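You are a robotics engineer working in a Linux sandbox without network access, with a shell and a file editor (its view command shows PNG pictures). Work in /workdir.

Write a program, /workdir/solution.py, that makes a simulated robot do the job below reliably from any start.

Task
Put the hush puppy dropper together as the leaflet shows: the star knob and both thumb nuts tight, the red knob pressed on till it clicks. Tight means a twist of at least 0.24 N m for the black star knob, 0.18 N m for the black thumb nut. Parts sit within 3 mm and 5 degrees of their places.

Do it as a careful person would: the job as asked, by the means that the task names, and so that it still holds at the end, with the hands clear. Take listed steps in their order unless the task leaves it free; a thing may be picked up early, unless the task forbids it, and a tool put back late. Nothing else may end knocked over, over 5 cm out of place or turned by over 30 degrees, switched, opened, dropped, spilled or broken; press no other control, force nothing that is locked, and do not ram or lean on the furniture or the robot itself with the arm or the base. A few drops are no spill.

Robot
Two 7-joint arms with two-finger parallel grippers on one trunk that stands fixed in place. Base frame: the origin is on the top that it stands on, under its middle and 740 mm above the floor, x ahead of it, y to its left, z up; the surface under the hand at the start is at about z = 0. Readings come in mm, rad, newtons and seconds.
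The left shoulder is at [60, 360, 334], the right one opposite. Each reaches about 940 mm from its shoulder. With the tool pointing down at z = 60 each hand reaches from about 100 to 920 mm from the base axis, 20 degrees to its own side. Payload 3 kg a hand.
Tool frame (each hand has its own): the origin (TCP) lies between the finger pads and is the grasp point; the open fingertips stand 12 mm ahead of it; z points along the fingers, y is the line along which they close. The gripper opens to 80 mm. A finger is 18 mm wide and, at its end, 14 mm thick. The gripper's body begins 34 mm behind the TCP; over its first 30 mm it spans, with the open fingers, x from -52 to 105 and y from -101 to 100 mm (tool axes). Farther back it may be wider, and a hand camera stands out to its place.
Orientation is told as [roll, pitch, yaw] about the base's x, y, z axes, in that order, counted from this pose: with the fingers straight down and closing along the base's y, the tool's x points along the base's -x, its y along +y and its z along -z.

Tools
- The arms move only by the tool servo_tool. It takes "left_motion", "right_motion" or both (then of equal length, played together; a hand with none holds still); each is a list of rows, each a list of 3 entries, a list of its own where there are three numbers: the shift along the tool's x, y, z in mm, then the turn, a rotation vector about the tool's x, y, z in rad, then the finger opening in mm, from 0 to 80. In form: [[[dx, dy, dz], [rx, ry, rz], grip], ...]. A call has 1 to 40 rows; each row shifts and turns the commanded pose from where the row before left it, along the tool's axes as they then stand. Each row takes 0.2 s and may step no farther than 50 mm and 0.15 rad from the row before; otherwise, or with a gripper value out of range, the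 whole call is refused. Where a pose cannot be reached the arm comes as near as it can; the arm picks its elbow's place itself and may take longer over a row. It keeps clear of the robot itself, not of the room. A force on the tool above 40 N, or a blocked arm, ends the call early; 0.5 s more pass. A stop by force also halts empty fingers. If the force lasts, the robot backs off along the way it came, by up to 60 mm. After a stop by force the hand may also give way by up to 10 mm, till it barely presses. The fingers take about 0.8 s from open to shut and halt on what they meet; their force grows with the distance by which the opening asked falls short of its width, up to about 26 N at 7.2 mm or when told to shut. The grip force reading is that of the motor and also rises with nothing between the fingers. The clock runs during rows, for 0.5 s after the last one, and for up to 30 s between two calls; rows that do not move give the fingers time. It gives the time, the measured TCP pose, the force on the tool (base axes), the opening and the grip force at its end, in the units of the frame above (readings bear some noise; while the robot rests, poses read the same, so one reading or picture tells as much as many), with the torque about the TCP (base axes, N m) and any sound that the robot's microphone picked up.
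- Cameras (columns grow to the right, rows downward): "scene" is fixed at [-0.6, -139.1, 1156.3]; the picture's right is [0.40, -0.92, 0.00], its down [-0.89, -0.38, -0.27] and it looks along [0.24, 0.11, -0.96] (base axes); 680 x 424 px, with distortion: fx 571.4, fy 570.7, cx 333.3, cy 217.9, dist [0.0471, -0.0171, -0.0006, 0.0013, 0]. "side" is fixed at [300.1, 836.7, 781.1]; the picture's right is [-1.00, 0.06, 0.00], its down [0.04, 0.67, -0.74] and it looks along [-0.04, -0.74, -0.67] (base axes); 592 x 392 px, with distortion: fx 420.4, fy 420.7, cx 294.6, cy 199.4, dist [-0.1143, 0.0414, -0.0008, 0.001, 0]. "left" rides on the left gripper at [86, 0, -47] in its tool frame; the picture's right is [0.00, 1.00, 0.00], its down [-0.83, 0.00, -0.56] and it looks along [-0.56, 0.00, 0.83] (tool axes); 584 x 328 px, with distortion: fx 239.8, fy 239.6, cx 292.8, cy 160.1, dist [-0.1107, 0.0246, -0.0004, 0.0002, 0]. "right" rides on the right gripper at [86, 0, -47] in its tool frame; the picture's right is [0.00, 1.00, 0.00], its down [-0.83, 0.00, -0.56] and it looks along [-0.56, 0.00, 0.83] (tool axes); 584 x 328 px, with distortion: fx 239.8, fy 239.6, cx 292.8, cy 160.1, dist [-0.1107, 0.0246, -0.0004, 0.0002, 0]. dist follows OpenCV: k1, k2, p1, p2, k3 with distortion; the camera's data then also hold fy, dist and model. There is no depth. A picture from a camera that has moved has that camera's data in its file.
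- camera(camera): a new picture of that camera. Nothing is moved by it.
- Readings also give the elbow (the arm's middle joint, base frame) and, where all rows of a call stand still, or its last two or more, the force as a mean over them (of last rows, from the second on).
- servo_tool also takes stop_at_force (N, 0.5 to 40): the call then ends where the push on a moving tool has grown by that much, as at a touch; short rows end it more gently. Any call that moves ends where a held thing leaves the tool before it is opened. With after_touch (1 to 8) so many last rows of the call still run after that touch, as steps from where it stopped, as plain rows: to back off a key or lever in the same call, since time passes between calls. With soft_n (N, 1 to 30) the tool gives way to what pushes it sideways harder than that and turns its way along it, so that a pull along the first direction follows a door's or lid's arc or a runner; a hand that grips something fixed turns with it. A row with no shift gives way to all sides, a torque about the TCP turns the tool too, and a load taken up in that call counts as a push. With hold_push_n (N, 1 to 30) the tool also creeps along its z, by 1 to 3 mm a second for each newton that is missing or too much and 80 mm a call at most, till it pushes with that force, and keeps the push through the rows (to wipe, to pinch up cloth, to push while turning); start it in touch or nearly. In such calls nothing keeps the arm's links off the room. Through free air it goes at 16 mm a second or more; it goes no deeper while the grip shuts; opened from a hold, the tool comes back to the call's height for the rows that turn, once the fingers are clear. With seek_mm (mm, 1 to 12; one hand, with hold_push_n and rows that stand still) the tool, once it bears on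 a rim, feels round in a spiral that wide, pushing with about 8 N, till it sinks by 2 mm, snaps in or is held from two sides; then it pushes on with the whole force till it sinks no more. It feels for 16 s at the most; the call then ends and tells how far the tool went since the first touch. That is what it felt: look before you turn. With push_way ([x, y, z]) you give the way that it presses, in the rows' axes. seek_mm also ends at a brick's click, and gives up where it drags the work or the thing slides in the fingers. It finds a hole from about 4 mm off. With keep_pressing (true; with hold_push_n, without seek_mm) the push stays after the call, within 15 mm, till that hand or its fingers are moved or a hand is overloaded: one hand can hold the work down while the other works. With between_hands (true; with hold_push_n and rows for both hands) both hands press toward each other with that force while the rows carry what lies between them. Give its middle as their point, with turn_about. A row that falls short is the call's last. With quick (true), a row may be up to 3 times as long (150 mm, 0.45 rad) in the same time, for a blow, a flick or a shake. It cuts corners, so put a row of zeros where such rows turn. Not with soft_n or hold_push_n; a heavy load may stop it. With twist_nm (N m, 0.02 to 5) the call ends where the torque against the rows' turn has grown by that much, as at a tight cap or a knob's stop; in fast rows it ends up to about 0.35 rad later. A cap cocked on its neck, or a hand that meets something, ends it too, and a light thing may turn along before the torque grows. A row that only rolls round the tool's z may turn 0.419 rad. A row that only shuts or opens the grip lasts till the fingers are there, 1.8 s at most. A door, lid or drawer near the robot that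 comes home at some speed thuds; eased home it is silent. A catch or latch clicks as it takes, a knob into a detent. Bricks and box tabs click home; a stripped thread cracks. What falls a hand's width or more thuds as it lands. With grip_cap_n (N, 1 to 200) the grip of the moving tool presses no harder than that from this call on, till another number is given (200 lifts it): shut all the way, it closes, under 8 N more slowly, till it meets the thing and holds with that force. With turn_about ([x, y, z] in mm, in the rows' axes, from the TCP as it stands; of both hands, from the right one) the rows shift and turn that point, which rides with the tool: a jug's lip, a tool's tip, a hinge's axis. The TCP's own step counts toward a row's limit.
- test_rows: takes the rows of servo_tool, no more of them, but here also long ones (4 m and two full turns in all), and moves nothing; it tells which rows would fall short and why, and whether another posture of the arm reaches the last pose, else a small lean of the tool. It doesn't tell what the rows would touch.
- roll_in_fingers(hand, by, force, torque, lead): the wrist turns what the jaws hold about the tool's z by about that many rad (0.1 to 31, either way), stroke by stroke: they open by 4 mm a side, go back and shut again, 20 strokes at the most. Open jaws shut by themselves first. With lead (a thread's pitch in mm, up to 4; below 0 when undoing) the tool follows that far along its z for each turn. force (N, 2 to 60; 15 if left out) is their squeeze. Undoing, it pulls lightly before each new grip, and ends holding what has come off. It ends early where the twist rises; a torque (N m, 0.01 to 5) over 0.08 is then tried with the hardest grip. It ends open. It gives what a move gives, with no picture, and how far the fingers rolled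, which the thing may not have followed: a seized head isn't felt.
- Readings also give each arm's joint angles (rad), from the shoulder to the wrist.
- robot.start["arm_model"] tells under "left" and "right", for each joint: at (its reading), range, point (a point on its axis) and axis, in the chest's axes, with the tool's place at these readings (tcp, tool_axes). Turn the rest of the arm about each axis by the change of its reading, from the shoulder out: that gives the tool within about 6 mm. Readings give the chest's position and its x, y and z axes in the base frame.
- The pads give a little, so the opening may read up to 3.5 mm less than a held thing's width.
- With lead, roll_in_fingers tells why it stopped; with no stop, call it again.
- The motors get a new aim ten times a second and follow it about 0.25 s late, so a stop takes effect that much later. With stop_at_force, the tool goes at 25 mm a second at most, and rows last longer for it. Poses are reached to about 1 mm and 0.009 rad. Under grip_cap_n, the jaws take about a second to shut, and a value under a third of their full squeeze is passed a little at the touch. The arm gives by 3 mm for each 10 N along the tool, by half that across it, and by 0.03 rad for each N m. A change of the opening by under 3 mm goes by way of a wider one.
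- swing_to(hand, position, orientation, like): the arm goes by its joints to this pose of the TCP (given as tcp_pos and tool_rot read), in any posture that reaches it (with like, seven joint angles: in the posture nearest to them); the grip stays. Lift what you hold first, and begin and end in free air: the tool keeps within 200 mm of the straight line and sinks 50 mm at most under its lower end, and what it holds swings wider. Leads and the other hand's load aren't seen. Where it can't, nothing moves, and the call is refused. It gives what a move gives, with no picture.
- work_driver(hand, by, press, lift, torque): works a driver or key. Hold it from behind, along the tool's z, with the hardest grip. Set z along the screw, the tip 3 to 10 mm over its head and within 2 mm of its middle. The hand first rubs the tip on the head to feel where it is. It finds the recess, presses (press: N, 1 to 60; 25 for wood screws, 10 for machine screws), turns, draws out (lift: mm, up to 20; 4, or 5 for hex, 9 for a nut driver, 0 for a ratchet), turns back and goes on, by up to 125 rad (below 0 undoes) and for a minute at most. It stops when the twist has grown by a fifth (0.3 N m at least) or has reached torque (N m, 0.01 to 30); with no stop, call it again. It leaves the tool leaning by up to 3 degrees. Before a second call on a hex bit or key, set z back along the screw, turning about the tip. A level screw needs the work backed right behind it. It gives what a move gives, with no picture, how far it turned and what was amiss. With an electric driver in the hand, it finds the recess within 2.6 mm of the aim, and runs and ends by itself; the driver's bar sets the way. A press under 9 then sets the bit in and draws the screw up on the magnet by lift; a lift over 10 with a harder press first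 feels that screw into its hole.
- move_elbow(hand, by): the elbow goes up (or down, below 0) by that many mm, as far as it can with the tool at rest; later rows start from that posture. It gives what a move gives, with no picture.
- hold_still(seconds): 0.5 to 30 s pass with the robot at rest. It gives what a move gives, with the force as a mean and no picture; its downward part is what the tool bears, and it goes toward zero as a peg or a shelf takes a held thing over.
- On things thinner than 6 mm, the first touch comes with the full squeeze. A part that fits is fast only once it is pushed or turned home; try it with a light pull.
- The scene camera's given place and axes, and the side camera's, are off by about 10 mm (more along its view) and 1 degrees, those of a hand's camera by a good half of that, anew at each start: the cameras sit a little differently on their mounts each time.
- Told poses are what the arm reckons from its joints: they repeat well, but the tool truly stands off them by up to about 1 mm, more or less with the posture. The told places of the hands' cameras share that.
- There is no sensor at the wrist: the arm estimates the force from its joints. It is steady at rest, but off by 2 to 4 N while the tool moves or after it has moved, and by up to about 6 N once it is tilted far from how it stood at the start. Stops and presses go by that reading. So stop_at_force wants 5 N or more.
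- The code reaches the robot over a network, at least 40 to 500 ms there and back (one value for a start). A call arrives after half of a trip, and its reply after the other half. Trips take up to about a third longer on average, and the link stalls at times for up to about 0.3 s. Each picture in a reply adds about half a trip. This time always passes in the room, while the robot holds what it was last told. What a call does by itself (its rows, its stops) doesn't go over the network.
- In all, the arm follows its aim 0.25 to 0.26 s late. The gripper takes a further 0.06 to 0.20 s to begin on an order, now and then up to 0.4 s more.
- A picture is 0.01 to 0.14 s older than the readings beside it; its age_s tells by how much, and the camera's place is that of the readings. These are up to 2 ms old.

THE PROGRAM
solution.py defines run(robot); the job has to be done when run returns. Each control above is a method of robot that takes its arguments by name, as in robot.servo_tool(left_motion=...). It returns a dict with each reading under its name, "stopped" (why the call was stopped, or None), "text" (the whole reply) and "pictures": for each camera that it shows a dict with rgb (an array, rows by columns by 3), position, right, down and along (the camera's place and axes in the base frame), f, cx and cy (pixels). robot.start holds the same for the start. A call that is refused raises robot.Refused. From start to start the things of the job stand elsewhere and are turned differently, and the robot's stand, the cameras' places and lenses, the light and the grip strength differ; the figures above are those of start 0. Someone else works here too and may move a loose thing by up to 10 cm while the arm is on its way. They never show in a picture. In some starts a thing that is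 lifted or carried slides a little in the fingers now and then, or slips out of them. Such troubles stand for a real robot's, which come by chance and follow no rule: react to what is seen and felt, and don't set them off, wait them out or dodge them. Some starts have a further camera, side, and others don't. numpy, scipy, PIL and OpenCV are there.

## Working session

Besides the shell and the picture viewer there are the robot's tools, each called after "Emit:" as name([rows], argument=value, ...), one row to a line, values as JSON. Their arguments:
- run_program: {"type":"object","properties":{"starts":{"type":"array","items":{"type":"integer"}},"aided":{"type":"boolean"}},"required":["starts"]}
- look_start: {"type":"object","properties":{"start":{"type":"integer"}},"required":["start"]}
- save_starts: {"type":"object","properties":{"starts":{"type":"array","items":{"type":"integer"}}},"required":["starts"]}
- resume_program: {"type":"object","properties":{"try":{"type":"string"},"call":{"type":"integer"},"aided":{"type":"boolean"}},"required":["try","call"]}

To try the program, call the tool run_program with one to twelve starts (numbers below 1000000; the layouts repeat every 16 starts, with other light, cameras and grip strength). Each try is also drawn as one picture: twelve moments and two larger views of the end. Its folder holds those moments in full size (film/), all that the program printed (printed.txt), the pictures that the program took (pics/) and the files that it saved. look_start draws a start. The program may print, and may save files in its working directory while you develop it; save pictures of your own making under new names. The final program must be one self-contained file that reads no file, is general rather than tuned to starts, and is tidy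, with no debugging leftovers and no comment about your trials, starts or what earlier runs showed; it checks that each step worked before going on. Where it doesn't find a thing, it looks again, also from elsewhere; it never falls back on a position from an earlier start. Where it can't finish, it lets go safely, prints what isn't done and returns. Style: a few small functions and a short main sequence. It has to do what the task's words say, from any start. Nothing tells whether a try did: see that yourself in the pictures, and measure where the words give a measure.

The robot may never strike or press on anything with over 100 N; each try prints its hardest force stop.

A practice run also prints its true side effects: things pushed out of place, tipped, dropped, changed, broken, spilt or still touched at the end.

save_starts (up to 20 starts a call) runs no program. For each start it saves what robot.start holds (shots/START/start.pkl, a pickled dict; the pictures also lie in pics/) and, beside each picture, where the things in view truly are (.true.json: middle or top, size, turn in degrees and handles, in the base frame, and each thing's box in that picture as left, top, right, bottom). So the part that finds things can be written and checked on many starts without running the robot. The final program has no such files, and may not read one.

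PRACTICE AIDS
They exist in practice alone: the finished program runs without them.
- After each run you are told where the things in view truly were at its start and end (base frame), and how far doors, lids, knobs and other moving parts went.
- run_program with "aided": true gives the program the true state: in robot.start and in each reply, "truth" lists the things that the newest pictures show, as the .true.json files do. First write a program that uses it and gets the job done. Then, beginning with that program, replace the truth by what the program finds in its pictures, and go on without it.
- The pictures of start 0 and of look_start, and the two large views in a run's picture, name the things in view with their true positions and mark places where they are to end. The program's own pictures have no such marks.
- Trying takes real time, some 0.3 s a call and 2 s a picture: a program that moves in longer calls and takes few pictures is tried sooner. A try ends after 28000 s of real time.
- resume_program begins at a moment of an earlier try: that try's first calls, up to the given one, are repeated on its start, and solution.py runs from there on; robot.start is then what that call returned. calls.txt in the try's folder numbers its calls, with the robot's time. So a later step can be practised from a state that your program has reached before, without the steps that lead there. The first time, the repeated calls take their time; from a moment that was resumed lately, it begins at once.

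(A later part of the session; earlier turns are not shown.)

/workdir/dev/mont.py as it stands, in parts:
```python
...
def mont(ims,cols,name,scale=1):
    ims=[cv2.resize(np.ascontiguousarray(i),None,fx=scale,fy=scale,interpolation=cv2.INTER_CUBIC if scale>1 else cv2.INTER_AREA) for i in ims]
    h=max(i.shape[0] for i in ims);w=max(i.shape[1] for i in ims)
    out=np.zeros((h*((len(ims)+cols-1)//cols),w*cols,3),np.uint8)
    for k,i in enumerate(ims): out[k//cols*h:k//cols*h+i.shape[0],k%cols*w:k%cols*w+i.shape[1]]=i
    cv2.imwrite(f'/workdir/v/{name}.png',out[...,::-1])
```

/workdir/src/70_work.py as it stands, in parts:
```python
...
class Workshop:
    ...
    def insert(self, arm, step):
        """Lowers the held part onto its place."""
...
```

```bash
cd /workdir && ls runs/028_start107/pics/*.png | xargs -n1 basename | sort -n | tail -45 | tr '\n' ' '; cat dev/mont.py; cat runs/028_start107/pics/999_left.json; cat dev/lib.py | head -120
```

```text
856_left.png 865_left.png 875_left.png 879_left.png 882_left.png 891_left.png 895_left.png 898_left.png 942_left.png 946_left.png 949_left.png 959_left.png 963_left.png 967_left.png 970_left.png 984_left.png 995_left.png 999_left.png 1002_left.png 1012_left.png 1016_left.png 1019_left.png 1103_left.png 1107_left.png 1110_left.png 1119_left.png 1123_left.png 1126_left.png 1138_left.png 1142_left.png 1145_left.png 1155_left.png 1159_left.png 1163_left.png 1166_left.png 1174_left.png 1183_left.png 1187_left.png 1190_left.png 1199_left.png 1204_left.png 1207_left.png 1220_left.png 1224_left.png 1227_left.png import cv2,numpy as np,pickle
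def mont(ims,cols,name,scale=1):
    ims=[cv2.resize(np.ascontiguousarray(i),None,fx=scale,fy=scale,interpolation=cv2.INTER_CUBIC if scale>1 else cv2.INTER_AREA) for i in ims]
    h=max(i.shape[0] for i in ims);w=max(i.shape[1] for i in ims)
    out=np.zeros((h*((len(ims)+cols-1)//cols),w*cols,3),np.uint8)
    for k,i in enumerate(ims): out[k//cols*h:k//cols*h+i.shape[0],k%cols*w:k%cols*w+i.shape[1]]=i
    cv2.imwrite(f'/workdir/v/{name}.png',out[...,::-1])
{"position": [439.9, 281.7, 293.9], "right": [0.2122, -0.9772, 0.0038], "down": [-0.4934, -0.1038, 0.8635], "along": [-0.8435, -0.1851, -0.5043], "f": 239.8, "cx": 292.8, "cy": 160.1, "fy": 239.6, "dist": [-0.1107, 0.0246, -0.0004, 0.0002, 0], "model": "radial", "age_s": 0.047}import glob,pickle,sys,json,time,os
sys.path.insert(0,'/workdir/dev')
for _f in sorted(glob.glob('/workdir/src/*.py')): exec(compile(open(_f).read(),_f,'exec'))
from mont import mont
np.set_printoptions(precision=2,suppress=True,linewidth=200)
exec(open('/workdir/dev/truth.py').read())
def toolpose(st,h): return frame(Rotation.from_euler('xyz',st[h+'_tool_rot']).as_matrix(),st[h+'_tcp_pos'])@DOWN
def campose(p): return frame(Rotation.from_matrix(np.column_stack([p['right'],p['down'],p['along']])).as_matrix(),p['position'])
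def calls(run):
    f=open(f'/workdir/runs/{run}/calls.pkl','rb'); out=[]
    while True:
        try: out.append(pickle.load(f))
        except Exception: return out
def rawviews(run,cam=False,most=999):
    C=calls(run); fs=[f for f in sorted(glob.glob(f'/workdir/runs/{run}/pics/*.png'),key=lambda f:int(f.split('/')[-1].split('_')[0])) if '/000_' not in f]
    fs=fs[-sum(n=='camera' for n,k,r in C):]
    V=[]
    for i,(n,k,r) in enumerate(C):
        if isinstance(r,dict) and 'left_tcp_pos' in r: st=r
        if n=='camera' and len(V)<most:
            h=k['camera']; p=dict(r['pictures'][h]); f=fs.pop(0); assert h in f; p['rgb']=cv2.imread(f)[...,::-1].copy()
            v=View(p,campose(p)@inverse(MOUNT) if cam else toolpose(st,h),st[h+'_gripper_width'],MOUNT); v.side=h; v.call=i; V.append(v)
    return V
@cache
def casts(run):
    if os.environ.get('NOCAST'): return dict(left=0,right=0)
    out={}
    for h in ('left','right'):
        fs=[f for f in sorted(glob.glob(f'/workdir/runs/{run}/pics/*_{h}.png'),key=lambda f:int(f.split('/')[-1].split('_')[0])) if '/000_' not in f][:7]
        out[h]=colour_cast([View(dict(rgb=cv2.imread(f)[...,::-1],f=1,cx=0,cy=0),np.eye(4),None,MOUNT) for f in fs]) if fs else 0
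    return out
def loadviews(run,cam=False,n=14):
    V=rawviews(run,cam); fn=f'/workdir/runs/{run}/mount{int(cam)}.pkl'
    if os.path.exists(fn): M=pickle.load(open(fn,'rb'))
    else:
        M={h:calibrate([v for v in V[:15] if v.side==h][:n]) for h in {v.side for v in V}}
        pickle.dump(M,open(fn,'wb'))
    out=[]
    for v in V:
        w=View(v.picture,v.tool,v.opening,M[v.side],casts(run)[v.side]); w.side=v.side; w.call=v.call; out.append(w)
    return out
def overlay(v,parts,others=(),size=300,margin=1.15,crop=None):
    px=v.project(np.concatenate([p.skin for p in (crop or parts)])); c=(px.min(0)+px.max(0))/2; r=min(max(np.ptp(px,axis=0).max()/2*margin,12),300); s=size/2/r
    M=np.array([[s,0,size/2-s*c[0]],[0,s,size/2-s*c[1]]])
    im=cv2.warpAffine((255*(v.rgb/255.)**.75).astype(np.uint8),M,(size,size),flags=cv2.INTER_CUBIC)
    for p in parts:
        for q in v.outline(p,[*parts,*others])[1]: cv2.circle(im,tuple(np.round((q*s+M[:,2])*8).astype(int).tolist()),6,(0,255,0),-1,cv2.LINE_AA,3)
    return im
def shottruth(start):
    T={}
    for f in glob.glob(f'/workdir/shots/*/pics/*.true.json'):
        if int(f.split('/')[3])%16==start%16:
            for t in json.load(open(f))['things']:
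                if 'centre' in t and not any(n==t['name'] and norm(np.subtract(c,t['centre']))<12 for n,c in T): T[t['name'],tuple(t['centre'])]=t
    return list(T.values())
def desc(P):
    return f"{P[:3,3].round(1)} lean {np.degrees(lean(P)):.1f} yaw {np.degrees(np.arctan2(P[1,0],P[0,0])):.1f}"
def keeps(run):
    f=open(f'/workdir/runs/{run}/keep.pkl','rb'); out=[]
    while True:
        try: out.append(pickle.load(f))
        except Exception: return out
def runviews(run,lo=0,hi=1e9):
    """views of a harness run between two call numbers, with the run's own mounts"""
    C=calls(run); M={k[2]:k[3] for k in keeps(run) if k[1]=='mount'}
    fs=[f for f in sorted(glob.glob(f'/workdir/runs/{run}/pics/*.png'),key=lambda f:int(f.split('/')[-1].split('_')[0])) if '/000_' not in f]
    fs=fs[-sum(n=='camera' for n,k,r in C):]; V=[]
    for i,(n,k,r) in enumerate(C):
        if 'left_tcp_pos' in r: st=r
        if n=='camera':
            f=fs.pop(0); h=k['camera']
            if lo<=i<=hi:
                p=dict(r['pictures'][h]); p['rgb']=cv2.imread(f)[...,::-1].copy(); v=View(p,toolpose(st,h),st[h+'_gripper_width'],M[h],casts(run)[h]); v.side=h; v.call=i; v.truth=truthparts(r.get('truth',[])); V.append(v)
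    return V
def closeups(run,lo,hi,at,n=2,r=90,size=300):
    V=[v for v in runviews(run,lo,hi) if v.sees(np.array([at],float))[0]]; V=sorted(V,key=lambda v:norm(v.eye-at))[:n]
    class B: skin=np.array(at)+r*np.vstack([np.eye(3),-np.eye(3)])
    return [overlay(v,[],size=size,crop=[B]) for v in V]
```

```bash
cd /workdir && cat src/30_views.py; sed -n 1,200p src/20_shapes.py
```

```text
class Part:
    """A thing of a known kind at a pose."""

    def __init__(self, kind, pose):
        self.kind, self.shape, self.pose = kind, SHAPES[kind], pose

    @property
    def centre(self):
        return apply(self.pose, self.shape.centre)

    @property
    def skin(self):
        return apply(self.pose, self.shape.skin)

    def moved(self, change):
        return Part(self.kind, change @ self.pose)

    def hides(self, points, eye):
        back = inverse(self.pose)
        return self.shape.hides(apply(back, points + 3 * unit(eye - points)), apply(back, eye))


def move(parts, change):
    for part in parts:
        part.pose = change @ part.pose


# ---------------------------------------------------------------- pictures

MOUNT = frame([[0, -0.8273, -0.5618], [1, 0, 0], [0, -0.5618, 0.8273]], [86, 0, -47])


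def sample(image, pixels):
    """An image's values at (..., 2) pixel positions; zero outside of it."""
    count = pixels.size // 2
    where = np.zeros((int(count ** 0.5) + 1,) * 2 + (2,), np.float32)
    where.reshape(-1, 2)[:count] = pixels.reshape(-1, 2)
    values = cv2.remap(image, where, None, cv2.INTER_LINEAR).reshape(where.size // 2, -1)
    return values[:count].reshape(pixels.shape[:-1] + image.shape[2:])


class View:
    """A hand camera's picture, with the tool pose, finger opening and load with which it was taken."""

    def __init__(self, picture, tool, opening, mount, cast=0, load=None):
        self.picture, self.tool, self.opening, self.cast, self.load = picture, tool, opening, cast, load
        self.rgb = np.asarray(picture["rgb"], np.uint8)
        self.pose = tool @ mount
        self.eye = self.pose[:3, 3]
        self.focal = np.array([picture["f"], picture.get("fy", picture["f"])])
        self.middle = np.array([picture["cx"], picture["cy"]])
        self.distortion = picture.get("dist", [0] * 5)

    def _distort(self, plane):
        k1, k2, p1, p2, k3 = self.distortion
        x, y = plane[..., 0], plane[..., 1]
        square = np.minimum(x * x + y * y, 4)
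        scale = 1 + square * (k1 + square * (k2 + square * k3)) + 2 * (p1 * y + p2 * x)
        return np.stack([x * scale + p2 * square, y * scale + p1 * square], -1)

    def project(self, points):
        local = (points - self.eye) @ self.pose[:3, :3]
        plane = np.clip(local[..., :2] / np.maximum(local[..., 2:], 1e-3), -9, 9)
        return self._distort(plane) * self.focal + self.middle

    def rays(self, pixels):
        """The pixels' directions in the camera's axes."""
        plane = wanted = (pixels - self.middle) / self.focal
        for _ in range(12):
            plane = plane + wanted - self._distort(plane)
        return np.column_stack([plane, np.ones(len(plane))])

    def cover(self, *clouds):
        """A mask of the convex outlines of point clouds."""
        mask = np.zeros(self.rgb.shape[:2], np.uint8)
        for cloud in clouds:
            cv2.fillConvexPoly(mask, cv2.convexHull(self.project(cloud).round().astype(np.int32)), 1)
        return mask

    @cached_property
    def clear(self):
        """1 where the picture is not taken up by the hand's own fingers or its load."""
        finger, sides = SHAPES["finger"].skin, () if self.opening is None else (1, -1)
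        slices = [(finger[abs(finger[:, 2] - z) < 9] + self.opening / 2 * Y) * (1, side, 1)
                  for z in range(-35, 15, 8) for side in sides] + ([self.load.skin] if self.load else [])
        return np.pad(1 - self.cover(*[apply(self.tool, cloud) for cloud in slices])[3:-3, 3:-3], 3)

    @cached_property
    def slopes(self):
        """The colour gradients along columns and rows, relative to the local brightness."""
        smooth = cv2.GaussianBlur(self.rgb.astype(np.float32), (0, 0), 0.7)
        level = cv2.GaussianBlur(smooth.mean(2), (0, 0), 4)[..., None] + 30
        return [cv2.Scharr(smooth, -1, *order, scale=1 / 32) / level for order in ((1, 0), (0, 1))]

    def shades(self):
        """The logarithms of red, green and blue, less the camera's cast."""
        return (np.log(cv2.GaussianBlur(self.rgb.astype(np.float32), (0, 0), 0.8) + 12) - self.cast).transpose(2, 0, 1)

    @cached_property
    def colours(self):
        """How far each pixel (0 to 255) has each colour, judged against the wood of the table."""
        r, g, b = self.shades()
        wooden = (abs(r - b - 0.45) < 0.2) & (r - g < 0.35) & (r > np.percentile(r, 30))
        warmth, level = np.median(np.append((r - b)[wooden], 0.4)), np.percentile(r, 70)
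        red, teal, yellow = expit((r - g - 0.47) / 0.04), expit((g - r - 0.14) / 0.03), expit((g - b - 0.5) / 0.05)
        warm, dark = expit((r - b - 0.65 * warmth) / 0.025), expit((level - g - 0.62) / 0.1)
        plain = (1 - red) * (1 - teal)
        ground = plain * warm * expit((g - level + 1) / 0.1)
        shares = {"red": red, "teal": teal, "yellow": plain * yellow, "ground": ground,
                  "steel": (plain - ground) * expit((r - b + 0.15) / 0.025),
                  "white": plain * (1 - warm) * (1 - dark), "black": plain * dark * (1 - yellow)}
        return {name: (255 * share).astype(np.uint8) for name, share in shares.items()}

    @cached_property
    def edge_maps(self):
        """Nearness (0 to 255) to an edge, for eight directions, stacked one above the other."""
        maps, (du, dv) = [], self.slopes
        for nu, nv in circle(1, angles(16)[:8]).astype(np.float32):
            strength = np.maximum(norm(du * nu + dv * nv, axis=-1) - norm(du * nv - dv * nu, axis=-1), 0)
            distinct = (255 * strength ** 2 / (strength ** 2 + 0.07 ** 2)).astype(np.uint8)
            maps.append(cv2.GaussianBlur(cv2.dilate(distinct, np.ones((3, 3))), (0, 0), 1.2) * self.clear)
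        return np.vstack(maps)

    def sees(self, points):
        return sample(self.clear, self.project(points)) > 0

    def contrast(self, pixels, normals):
        """The strength of edges that run across the normals at these pixels."""
        du, dv = (sample(slope, pixels) for slope in self.slopes)
        nu, nv = normals[..., :1], normals[..., 1:]
        return np.maximum(norm(du * nu + dv * nv, axis=-1) - norm(du * nv - dv * nu, axis=-1), 0)

    def outline(self, part, others=(), most=500):
        """A part's visible edges: points, pixels, normals in the picture and weights."""
        middle, extent, first, second, beside = part.shape.edges
        eye = apply(inverse(part.pose), self.eye)
        facing = [((eye - middle) * face).sum(1) > 0 for face in (first, second)]
        rim = facing[0] != facing[1]
        keep = np.flatnonzero(rim | facing[0] & ((first * second).sum(1) < 0.8))
        keep = keep[::len(keep) // most + 1]
        keep = keep[~part.shape.hides(beside[keep], eye)]
        for other in others:
            if other is not part:
                keep = keep[~other.hides(apply(part.pose, middle[keep]), self.eye)]
        keep = keep[self.sees(apply(part.pose, middle[keep]))]
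        points = apply(part.pose, middle[keep])
        pixels = self.project(points)
        along = 10 * (self.project(apply(part.pose, middle[keep] + extent[keep] / 10)) - pixels)
        weights = np.minimum(norm(along, axis=1), 4) * np.where(rim[keep], 1, 0.5)
        return points, pixels, unit(along)[:, ::-1] * (1, -1), weights

    def nearest_edges(self, pixels, normals, reach):
        """How far along the normals the picture's edges lie, and how distinct they are (0 to 1)."""
        offsets = np.arange(-reach - 0.5, reach + 0.6, 0.5)
        profile = self.contrast(pixels[:, None] + offsets[:, None] * normals[:, None], normals[:, None])
        before, here, after = profile[:, :-2], profile[:, 1:-1], profile[:, 2:]
        places = offsets[1:-1] + 0.25 * (after - before) / np.maximum(2 * here - before - after, 1e-6)
        distinct = here ** 2 / (here ** 2 + 0.05 ** 2) * (here >= before) * (here > after)
        best = np.arange(len(pixels)), (distinct * here ** 0.3 / (1 + (2 * places / reach) ** 2)).argmax(1)
        return np.clip(places[best], -reach, reach), distinct[best]


# ---------------------------------------------------------------- measuring

def edge_equations(parts, views, others, pivot, reach):
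    """For each visible edge piece: its pixel motion per shift and turn, its miss, distinctness and weight."""
    rows = [np.zeros((0, 9))]
    for view, part in product(views, parts):
        points, pixels, normals, weights = view.outline(part, [*parts, *others])
        if len(points):
            nudged = view.project(points[:, None] + 0.1 * np.eye(3))
            motion = 10 * ((nudged - pixels[:, None]) * normals[:, None]).sum(2)
            rows.append(np.column_stack([motion, np.cross(points - pivot, motion),
                                         *view.nearest_edges(pixels, normals, reach), weights]))
    rows = np.concatenate(rows)
    return rows[:, :6], *rows[:, 6:].T


def fit(parts, views, slack, others=(), reaches=(6, 4, 3, 2, 2), pivot=None):
    """The rigid motion that lays the parts' edges on those in the pictures.

    slack gives the expected size of the shifts along, and the turns about, the base axes.
    """
    pivot, total, change = parts[-1].centre if pivot is None else pivot, np.zeros(6), np.eye(4)
    stiffness = np.diag(20 / np.square(slack))
    for reach in reaches:
        motion, miss, distinct, weight = edge_equations(
            [part.moved(change) for part in parts], views, others, pivot + total[:3], reach)
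        step = np.zeros(6)
        for scale in (0.6, 0.4, 0.3, 0.25, 0.25):
            trusted = motion.T * distinct * weight / (1 + ((miss - motion @ step) / (scale * reach)) ** 2)
            step = np.linalg.solve(trusted @ motion + stiffness, trusted @ miss - stiffness @ total)
        change = shift(step[:3]) @ turn(step[3:], pivot + total[:3]) @ change
        total += step
    return change


def support(parts, views, others=()):
    """The share of the parts' visible edges that the pictures confirm."""
    _, miss, distinct, weight = edge_equations(parts, views, others, 0, 2)
    return (weight * distinct / (1 + (miss / 1.2) ** 4)).sum() / (weight.sum() + 10)


def matched_rays(views):
    """Features that two views share: the views' indices and the rays in both."""
    sift, found = cv2.SIFT_create(contrastThreshold=0.015, enable_precise_upscale=True), []
    for view in views:
        spots, traits = sift.detectAndCompute(view.rgb, cv2.erode(view.clear, np.ones((25, 25))))
        found.append((view.rays(np.reshape([spot.pt for spot in spots], (-1, 2))), traits))
    matches = [(i, j, found[i][0][best.queryIdx], found[j][0][best.trainIdx])
               for i, j in combinations(range(len(views)), 2) if min(len(found[i][0]), len(found[j][0])) > 1
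               for best, runner_up in cv2.BFMatcher().knnMatch(found[i][1], found[j][1], k=2)
               if best.distance < 0.8 * runner_up.distance]
    return [np.array(column) for column in zip(*matches)]


def landmarks(views):
    """Points on patterned surfaces, where matched rays meet in clusters."""
    first, second, *rays = matched_rays(views)
    poses = np.array([view.pose for view in views])
    a, b = (unit(np.einsum("nij,nj->ni", poses[index, :3, :3], ray)) for index, ray in zip((first, second), rays))
    base, normal = poses[second, :3, 3] - poses[first, :3, 3], np.cross(a, b)
    points = poses[first, :3, 3] + a * ((np.cross(base, b) * normal).sum(1) / ((normal ** 2).sum(1) + 1e-9))[:, None]
    points = points[(abs((base * unit(normal)).sum(1)) < 2) & (norm(normal, axis=1) > 0.15)]
    return points[cKDTree(points).query(points, 4)[0][:, -1] < 15]


def colour_cast(views):
    """How far a camera's shades are off, judged by the wood: the warmer of the two common plain colours."""
    shades = r, g, b = np.hstack([view.shades()[:, ::3, ::3] for view in views])
    plain = (abs(r - g - 0.38 * (r - b)) < 0.11) & (abs(r - b - 0.2) < 0.55) & (g > np.percentile(g, 30))
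    wood = plain & (r - b > (r - b)[plain].mean())
    for _ in range(5):
        wood = plain & (r - b > (np.median((r - b)[wood]) + np.median((r - b)[plain & ~wood])) / 2)
    return np.median((shades - g)[:, wood], 1) - np.float32((0.15, 0, -0.24))


def calibrate(views):
    """The camera's pose on the hand for which matched rays meet and the open pads are in their places."""
    first, second, first_rays, second_rays = matched_rays(views)
    tools = np.array([view.tool for view in views])

    def misses(mount, keep=slice(None)):
        one, two = tools[first[keep]] @ mount, tools[second[keep]] @ mount
        a = np.einsum("nij,nj->ni", one[:, :3, :3], first_rays[keep])
        b = np.einsum("nij,nj->ni", two[:, :3, :3], second_rays[keep])
        planes = np.cross(one[:, :3, 3] - two[:, :3, 3], [a, b])
        return views[0].focal[0] * (planes[0] * b).sum(1) / np.sqrt((planes ** 2).sum((0, 2)) + 1)

    def improved(mount, gate, may_shift):
        def changed(change):
            return shift(may_shift * change[:3]) @ turn(change[3:] / 1000) @ mount

        keep = abs(misses(mount)) < gate
        return changed(least_squares(lambda change: misses(changed(change), keep), np.zeros(6),
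                                     loss="cauchy", f_scale=gate / 4).x)

    mount = MOUNT
    for gate in (15, 4, 1.5):
        mount = improved(mount, gate, True)
    in_hand = [View(view.picture, np.eye(4), None, mount) for view in views]
    offset = fit([Part("pads", np.eye(4))], in_hand, (9, 9, 9, 1e-4, 1e-4, 1e-4), reaches=(12, 8, 5, 3, 2))
    print("pads", offset[:3, 3], len(first))  # dev
    return improved(improved(inverse(offset) @ mount, 4, False), 1.5, False)

# ---------------------------------------------------------------- shapes

def circle(radius, turns=angles(36)):
    return np.column_stack([radius * np.cos(turns), radius * np.sin(turns)])


def rectangle(x0, x1, y0, y1):
    return np.array([(x0, y0), (x1, y0), (x1, y1), (x0, y1)], float)


def loft(*levels):
    """A solid through counter-clockwise outlines, given as (outline, z) from the bottom up."""
    return np.array([np.column_stack([outline, np.full(len(outline), z)]) for outline, z in levels])


def prism(outline, z0, z1):
    return loft((outline, z0), (outline, z1))


def block(x0, x1, y0, y1, z0, z1):
    return prism(rectangle(x0, x1, y0, y1), z0, z1)


def bevelled(x0, x1, y0, y1, z0, z1, bevel):
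    inner = rectangle(x0 + bevel, x1 - bevel, y0 + bevel, y1 - bevel).repeat(2, axis=0)
    out = -np.roll(circle(bevel, angles(4)).repeat(2, axis=0), -1, axis=0)
    return loft((inner + out / 100, z0), (inner + out, z0 + bevel), (inner + out, z1 - bevel), (inner + out / 100, z1))


def turned(*profile, at=(0, 0)):
    return loft(*[(circle(radius) + at, z) for radius, z in profile])


def edge_pieces(solid, outward):
    """Short pieces of a solid's edges: middle, extent and the normals of both faces."""
    around, upward = np.roll(solid, -1, 1) - solid, np.diff(solid, axis=0)
    sides = outward * unit(np.cross(around[:-1] + around[1:], upward))
    cap = np.broadcast_to(Z, sides[:1].shape)
    faces = np.concatenate([-cap, sides, cap])
    edges = np.concatenate([np.stack([solid, around, faces[:-1], faces[1:]], 2),
                            np.stack([solid[:-1], upward, np.roll(sides, 1, 1), sides], 2)])
    for start, extent, first, second in edges.reshape(-1, 4, 3):
        count = int(norm(extent) / 2.5) + 1
        for index in range(count):
            yield start + extent * (index + 0.5) / count, extent / count, first, second


class Shape:
    """A rigid shape: its edges, the 1 mm cells that it fills and points on its surface."""

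    def __init__(self, *solids, hollows=()):
        corners = np.concatenate([solid.reshape(-1, 3) for solid in solids])
        self.low = np.floor(corners.min(0)) - 1
        self.cells = np.zeros(np.ceil(corners.max(0) - self.low).astype(int) + 1, bool)
        for solid, filled in [(s, True) for s in solids] + [(h, False) for h in hollows]:
            self._fill(solid, filled)
        self.edges = self._exposed([piece for solid in solids for piece in edge_pieces(solid, 1)]
                                   + [piece for hollow in hollows for piece in edge_pieces(hollow, -1)])
        self.centre = np.argwhere(self.cells).mean(0) + self.low + 0.5
        self.radius = norm(corners - self.centre, axis=1).max()
        skin = np.argwhere(self.cells & ~ndimage.binary_erosion(self.cells))
        skin = np.random.default_rng(0).permutation(skin)
        self.skin = skin[np.sort(np.unique(skin // 4, axis=0, return_index=True)[1])] + self.low + 0.5

    def _fill(self, solid, filled):
        solid = solid - self.low
        for lower, upper in zip(solid, solid[1:]):
            for level in range(round(lower[0, 2]), round(upper[0, 2])):
                share = np.clip((level + 0.5 - lower[0, 2]) / (upper[0, 2] - lower[0, 2]), 0, 1)
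                outline = 5 * (lower + share * (upper - lower))[:, 1::-1]
                fine = np.zeros(5 * np.array(self.cells.shape[:2]), np.uint8)
                cv2.fillPoly(fine, [outline.astype(np.int32)], 1)
                self.cells[fine[2::5, 2::5] > 0, level] = filled

    def _exposed(self, pieces):
        """The edge pieces that are not buried, each with a point in the air beside it."""
        middle, extent, first, second = np.array(pieces).transpose(1, 0, 2)
        first[self.contains(middle + 1.2 * unit(first + second))] *= -1
        beside = middle + 1.2 * unit(first + second)
        return np.array([middle, extent, first, second, beside])[:, ~self.contains(beside)]

    def contains(self, points):
        index = np.moveaxis((points - self.low).astype(np.int32), -1, 0)
        return self.cells.ravel()[np.ravel_multi_index(index, self.cells.shape, mode="clip")]

    def hides(self, points, eye):
        """Which points cannot be seen from the eye; both are given in the shape's frame."""
        ways = unit(eye - points)
        nearest = ((self.centre - points) * ways).sum(1)
        near = norm(points + np.maximum(nearest, 0)[:, None] * ways - self.centre, axis=1) < self.radius
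        along = np.maximum(nearest[near] - self.radius, 0)[:, None] + np.arange(0, 2 * self.radius, 2.0)
        near[near] = self.contains(points[near, None] + along[..., None] * ways[near, None]).any(1)
        return near


def arm_outline():
    half = np.vstack([circle(26, np.linspace(-1.48, -0.39, 7)), [(49.6, -9.8), (49.6, 9.8)],
                      circle(26, np.linspace(0.39, 0.82, 3)), [(17.7, 123.6)]])
    return np.vstack([half, half[::-1] * (-1, 1)])


def star_outline(mean_radius, lobe):
    return circle(mean_radius + lobe * np.cos(5 * angles(60)), angles(60))


def ball_profile(radius, height):
    return [(radius * np.cos(a), height + radius * np.sin(a)) for a in np.linspace(-0.86, 1.25, 11)]


SHAPES = {
    "stand": Shape(
        bevelled(-65, 65, -60, 130, 0, 16, 1.5), bevelled(-15, 15, 90, 120, 12, 88, 1.8),
        block(-9.8, 9.8, 95.2, 114.8, 88, 103.4), turned((3.8, 103), (3.8, 116.2), (2.8, 117.2), at=(0, 105)),
        loft((rectangle(-7, 7, 89, 90), 41), (rectangle(-7, 7, 28, 90), 80), (rectangle(-7, 7, 28, 90), 88)),
        turned((34, 16), (34, 20.5)), hollows=[turned((28, 16), (31, 20.5))]),
    "cup": Shape(turned((26.5, 0), (28.5, 26)), hollows=[turned((23.7, 3), (25.4, 26))]),
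    "arm": Shape(
        prism(arm_outline(), 0, 16), *[turned((2.7, 16), (2.7, 38), (1.2, 44), at=(x, 0)) for x in (-38.8, 38.8)],
        hollows=[turned((16.6, 0), (16.6, 15), (17.6, 16)), block(-10.6, 10.6, 94.4, 115.6, 0, 16)]),
    "star knob": Shape(
        turned((13.5, 0), (13.5, 15.5)),
        loft((star_outline(17.8, 2.05), 15.5), (star_outline(17.8, 2.05), 24.5), (star_outline(14.95, 1.45), 28)),
        hollows=[turned((4.3, 0), (4.3, 15))]),
    "nozzle": Shape(
        turned((12.7, 0), (15.9, 10), (15.9, 34), (23, 34), (23, 42), (15, 42), (15, 53), (13.4, 56)),
        hollows=[turned((9, 0), (10.2, 56))]),
    "ring": Shape(turned((23.5, 0), (23.5, 5)), hollows=[turned((15.5, 0), (15.5, 5))]),
    "hopper": Shape(
        turned((24, 0), (24, 6), (19.5, 6), (19.5, 14), (52, 50), (52, 80)),
        block(51, 82, -13, 13, 68, 80), block(-82, -51, -13, 13, 68, 80), block(-38, 38, -7, 7, 0, 6),
        *[turned((3, 80), (3, 103), at=(x, 0)) for x in (-69, 69)],
        *[turned((8, 0), (8, 6), at=(x, 0)) for x in (-38.8, 38.8)],
        hollows=[turned((15.6, 0), (15.6, 15), (49, 51), (49, 80))]),
    "plunger": Shape(turned((6, 0), (9, 6), (9, 18), (14, 19), (14, 26), (7, 34), (6, 34), (6, 55), (10.5, 55),
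                            (10.5, 59), (6, 59), (6, 116), (3.5, 116), (3.5, 125), (2, 128))),
    "spring": Shape(turned((9.7, 0), (9.7, 32.5)), hollows=[turned((7.2, 0), (7.2, 32.5))]),
    "bridge": Shape(block(-82, 82, -12, 12, 0, 10),
                    hollows=[turned((r, 0), (r, 10), at=(x, 0)) for x, r in ((-69, 3.6), (0, 6.7), (69, 3.6))]),
    "thumb nut": Shape(turned((8.7, 0), (8.7, 4), (13.6, 4), (13.8, 9), (13.3, 14)),
                       hollows=[turned((3.3, 0), (3.3, 14))]),
    "red knob": Shape(turned((10.4, 0), *ball_profile(16, 22.4)), hollows=[turned((3.7, 0), (3.7, 13))]),
    "pegs": Shape(
        turned((19, 0), (19, 7)), turned((7, 0), (7, 20), at=(0, 80)), turned((6, 0), (6, 12), at=(90, 0)),
        turned((14, 0), (14, 18), at=(85, 80)), *[block(-68, -32, y - 4, y + 4, 0, 8) for y in (-43, 33)]),
    "pads": Shape(block(-7.9, 8.7, 39.7, 49.3, -5, 9.9), block(-7.9, 8.7, -49.3, -39.7, -5, 9.9)),
    "finger": Shape(loft((rectangle(-13, 13, 10, 29), -40), (rectangle(-13, 13, 10, 29), -24),
                         (rectangle(-10.5, 10.5, -2, 19), -9), (rectangle(-10, 10, -2, 16), 13))),
}
REVERSIBLE = ("ring", "spring", "bridge")
```

```bash
cd /workdir && python3 - <<'E'
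import sys; sys.path.insert(0,'dev')
from mont import *
ims=[cv2.imread(f'runs/028_start107/pics/{n}_left.png')[...,::-1] for n in (1012,1016,1019,1103,1107,1110,1119,1220,1224)]
mont(ims,3,'a',1)
E
ls runs/028_start107/film
```

```text
00_0s.png
01_51s.png
02_102s.png
03_167s.png
04_288s.png
05_449s.png
06_691s.png
07_851s.png
08_1048s.png
09_1292s.png
10_1593s.png
11_1914s.png
```

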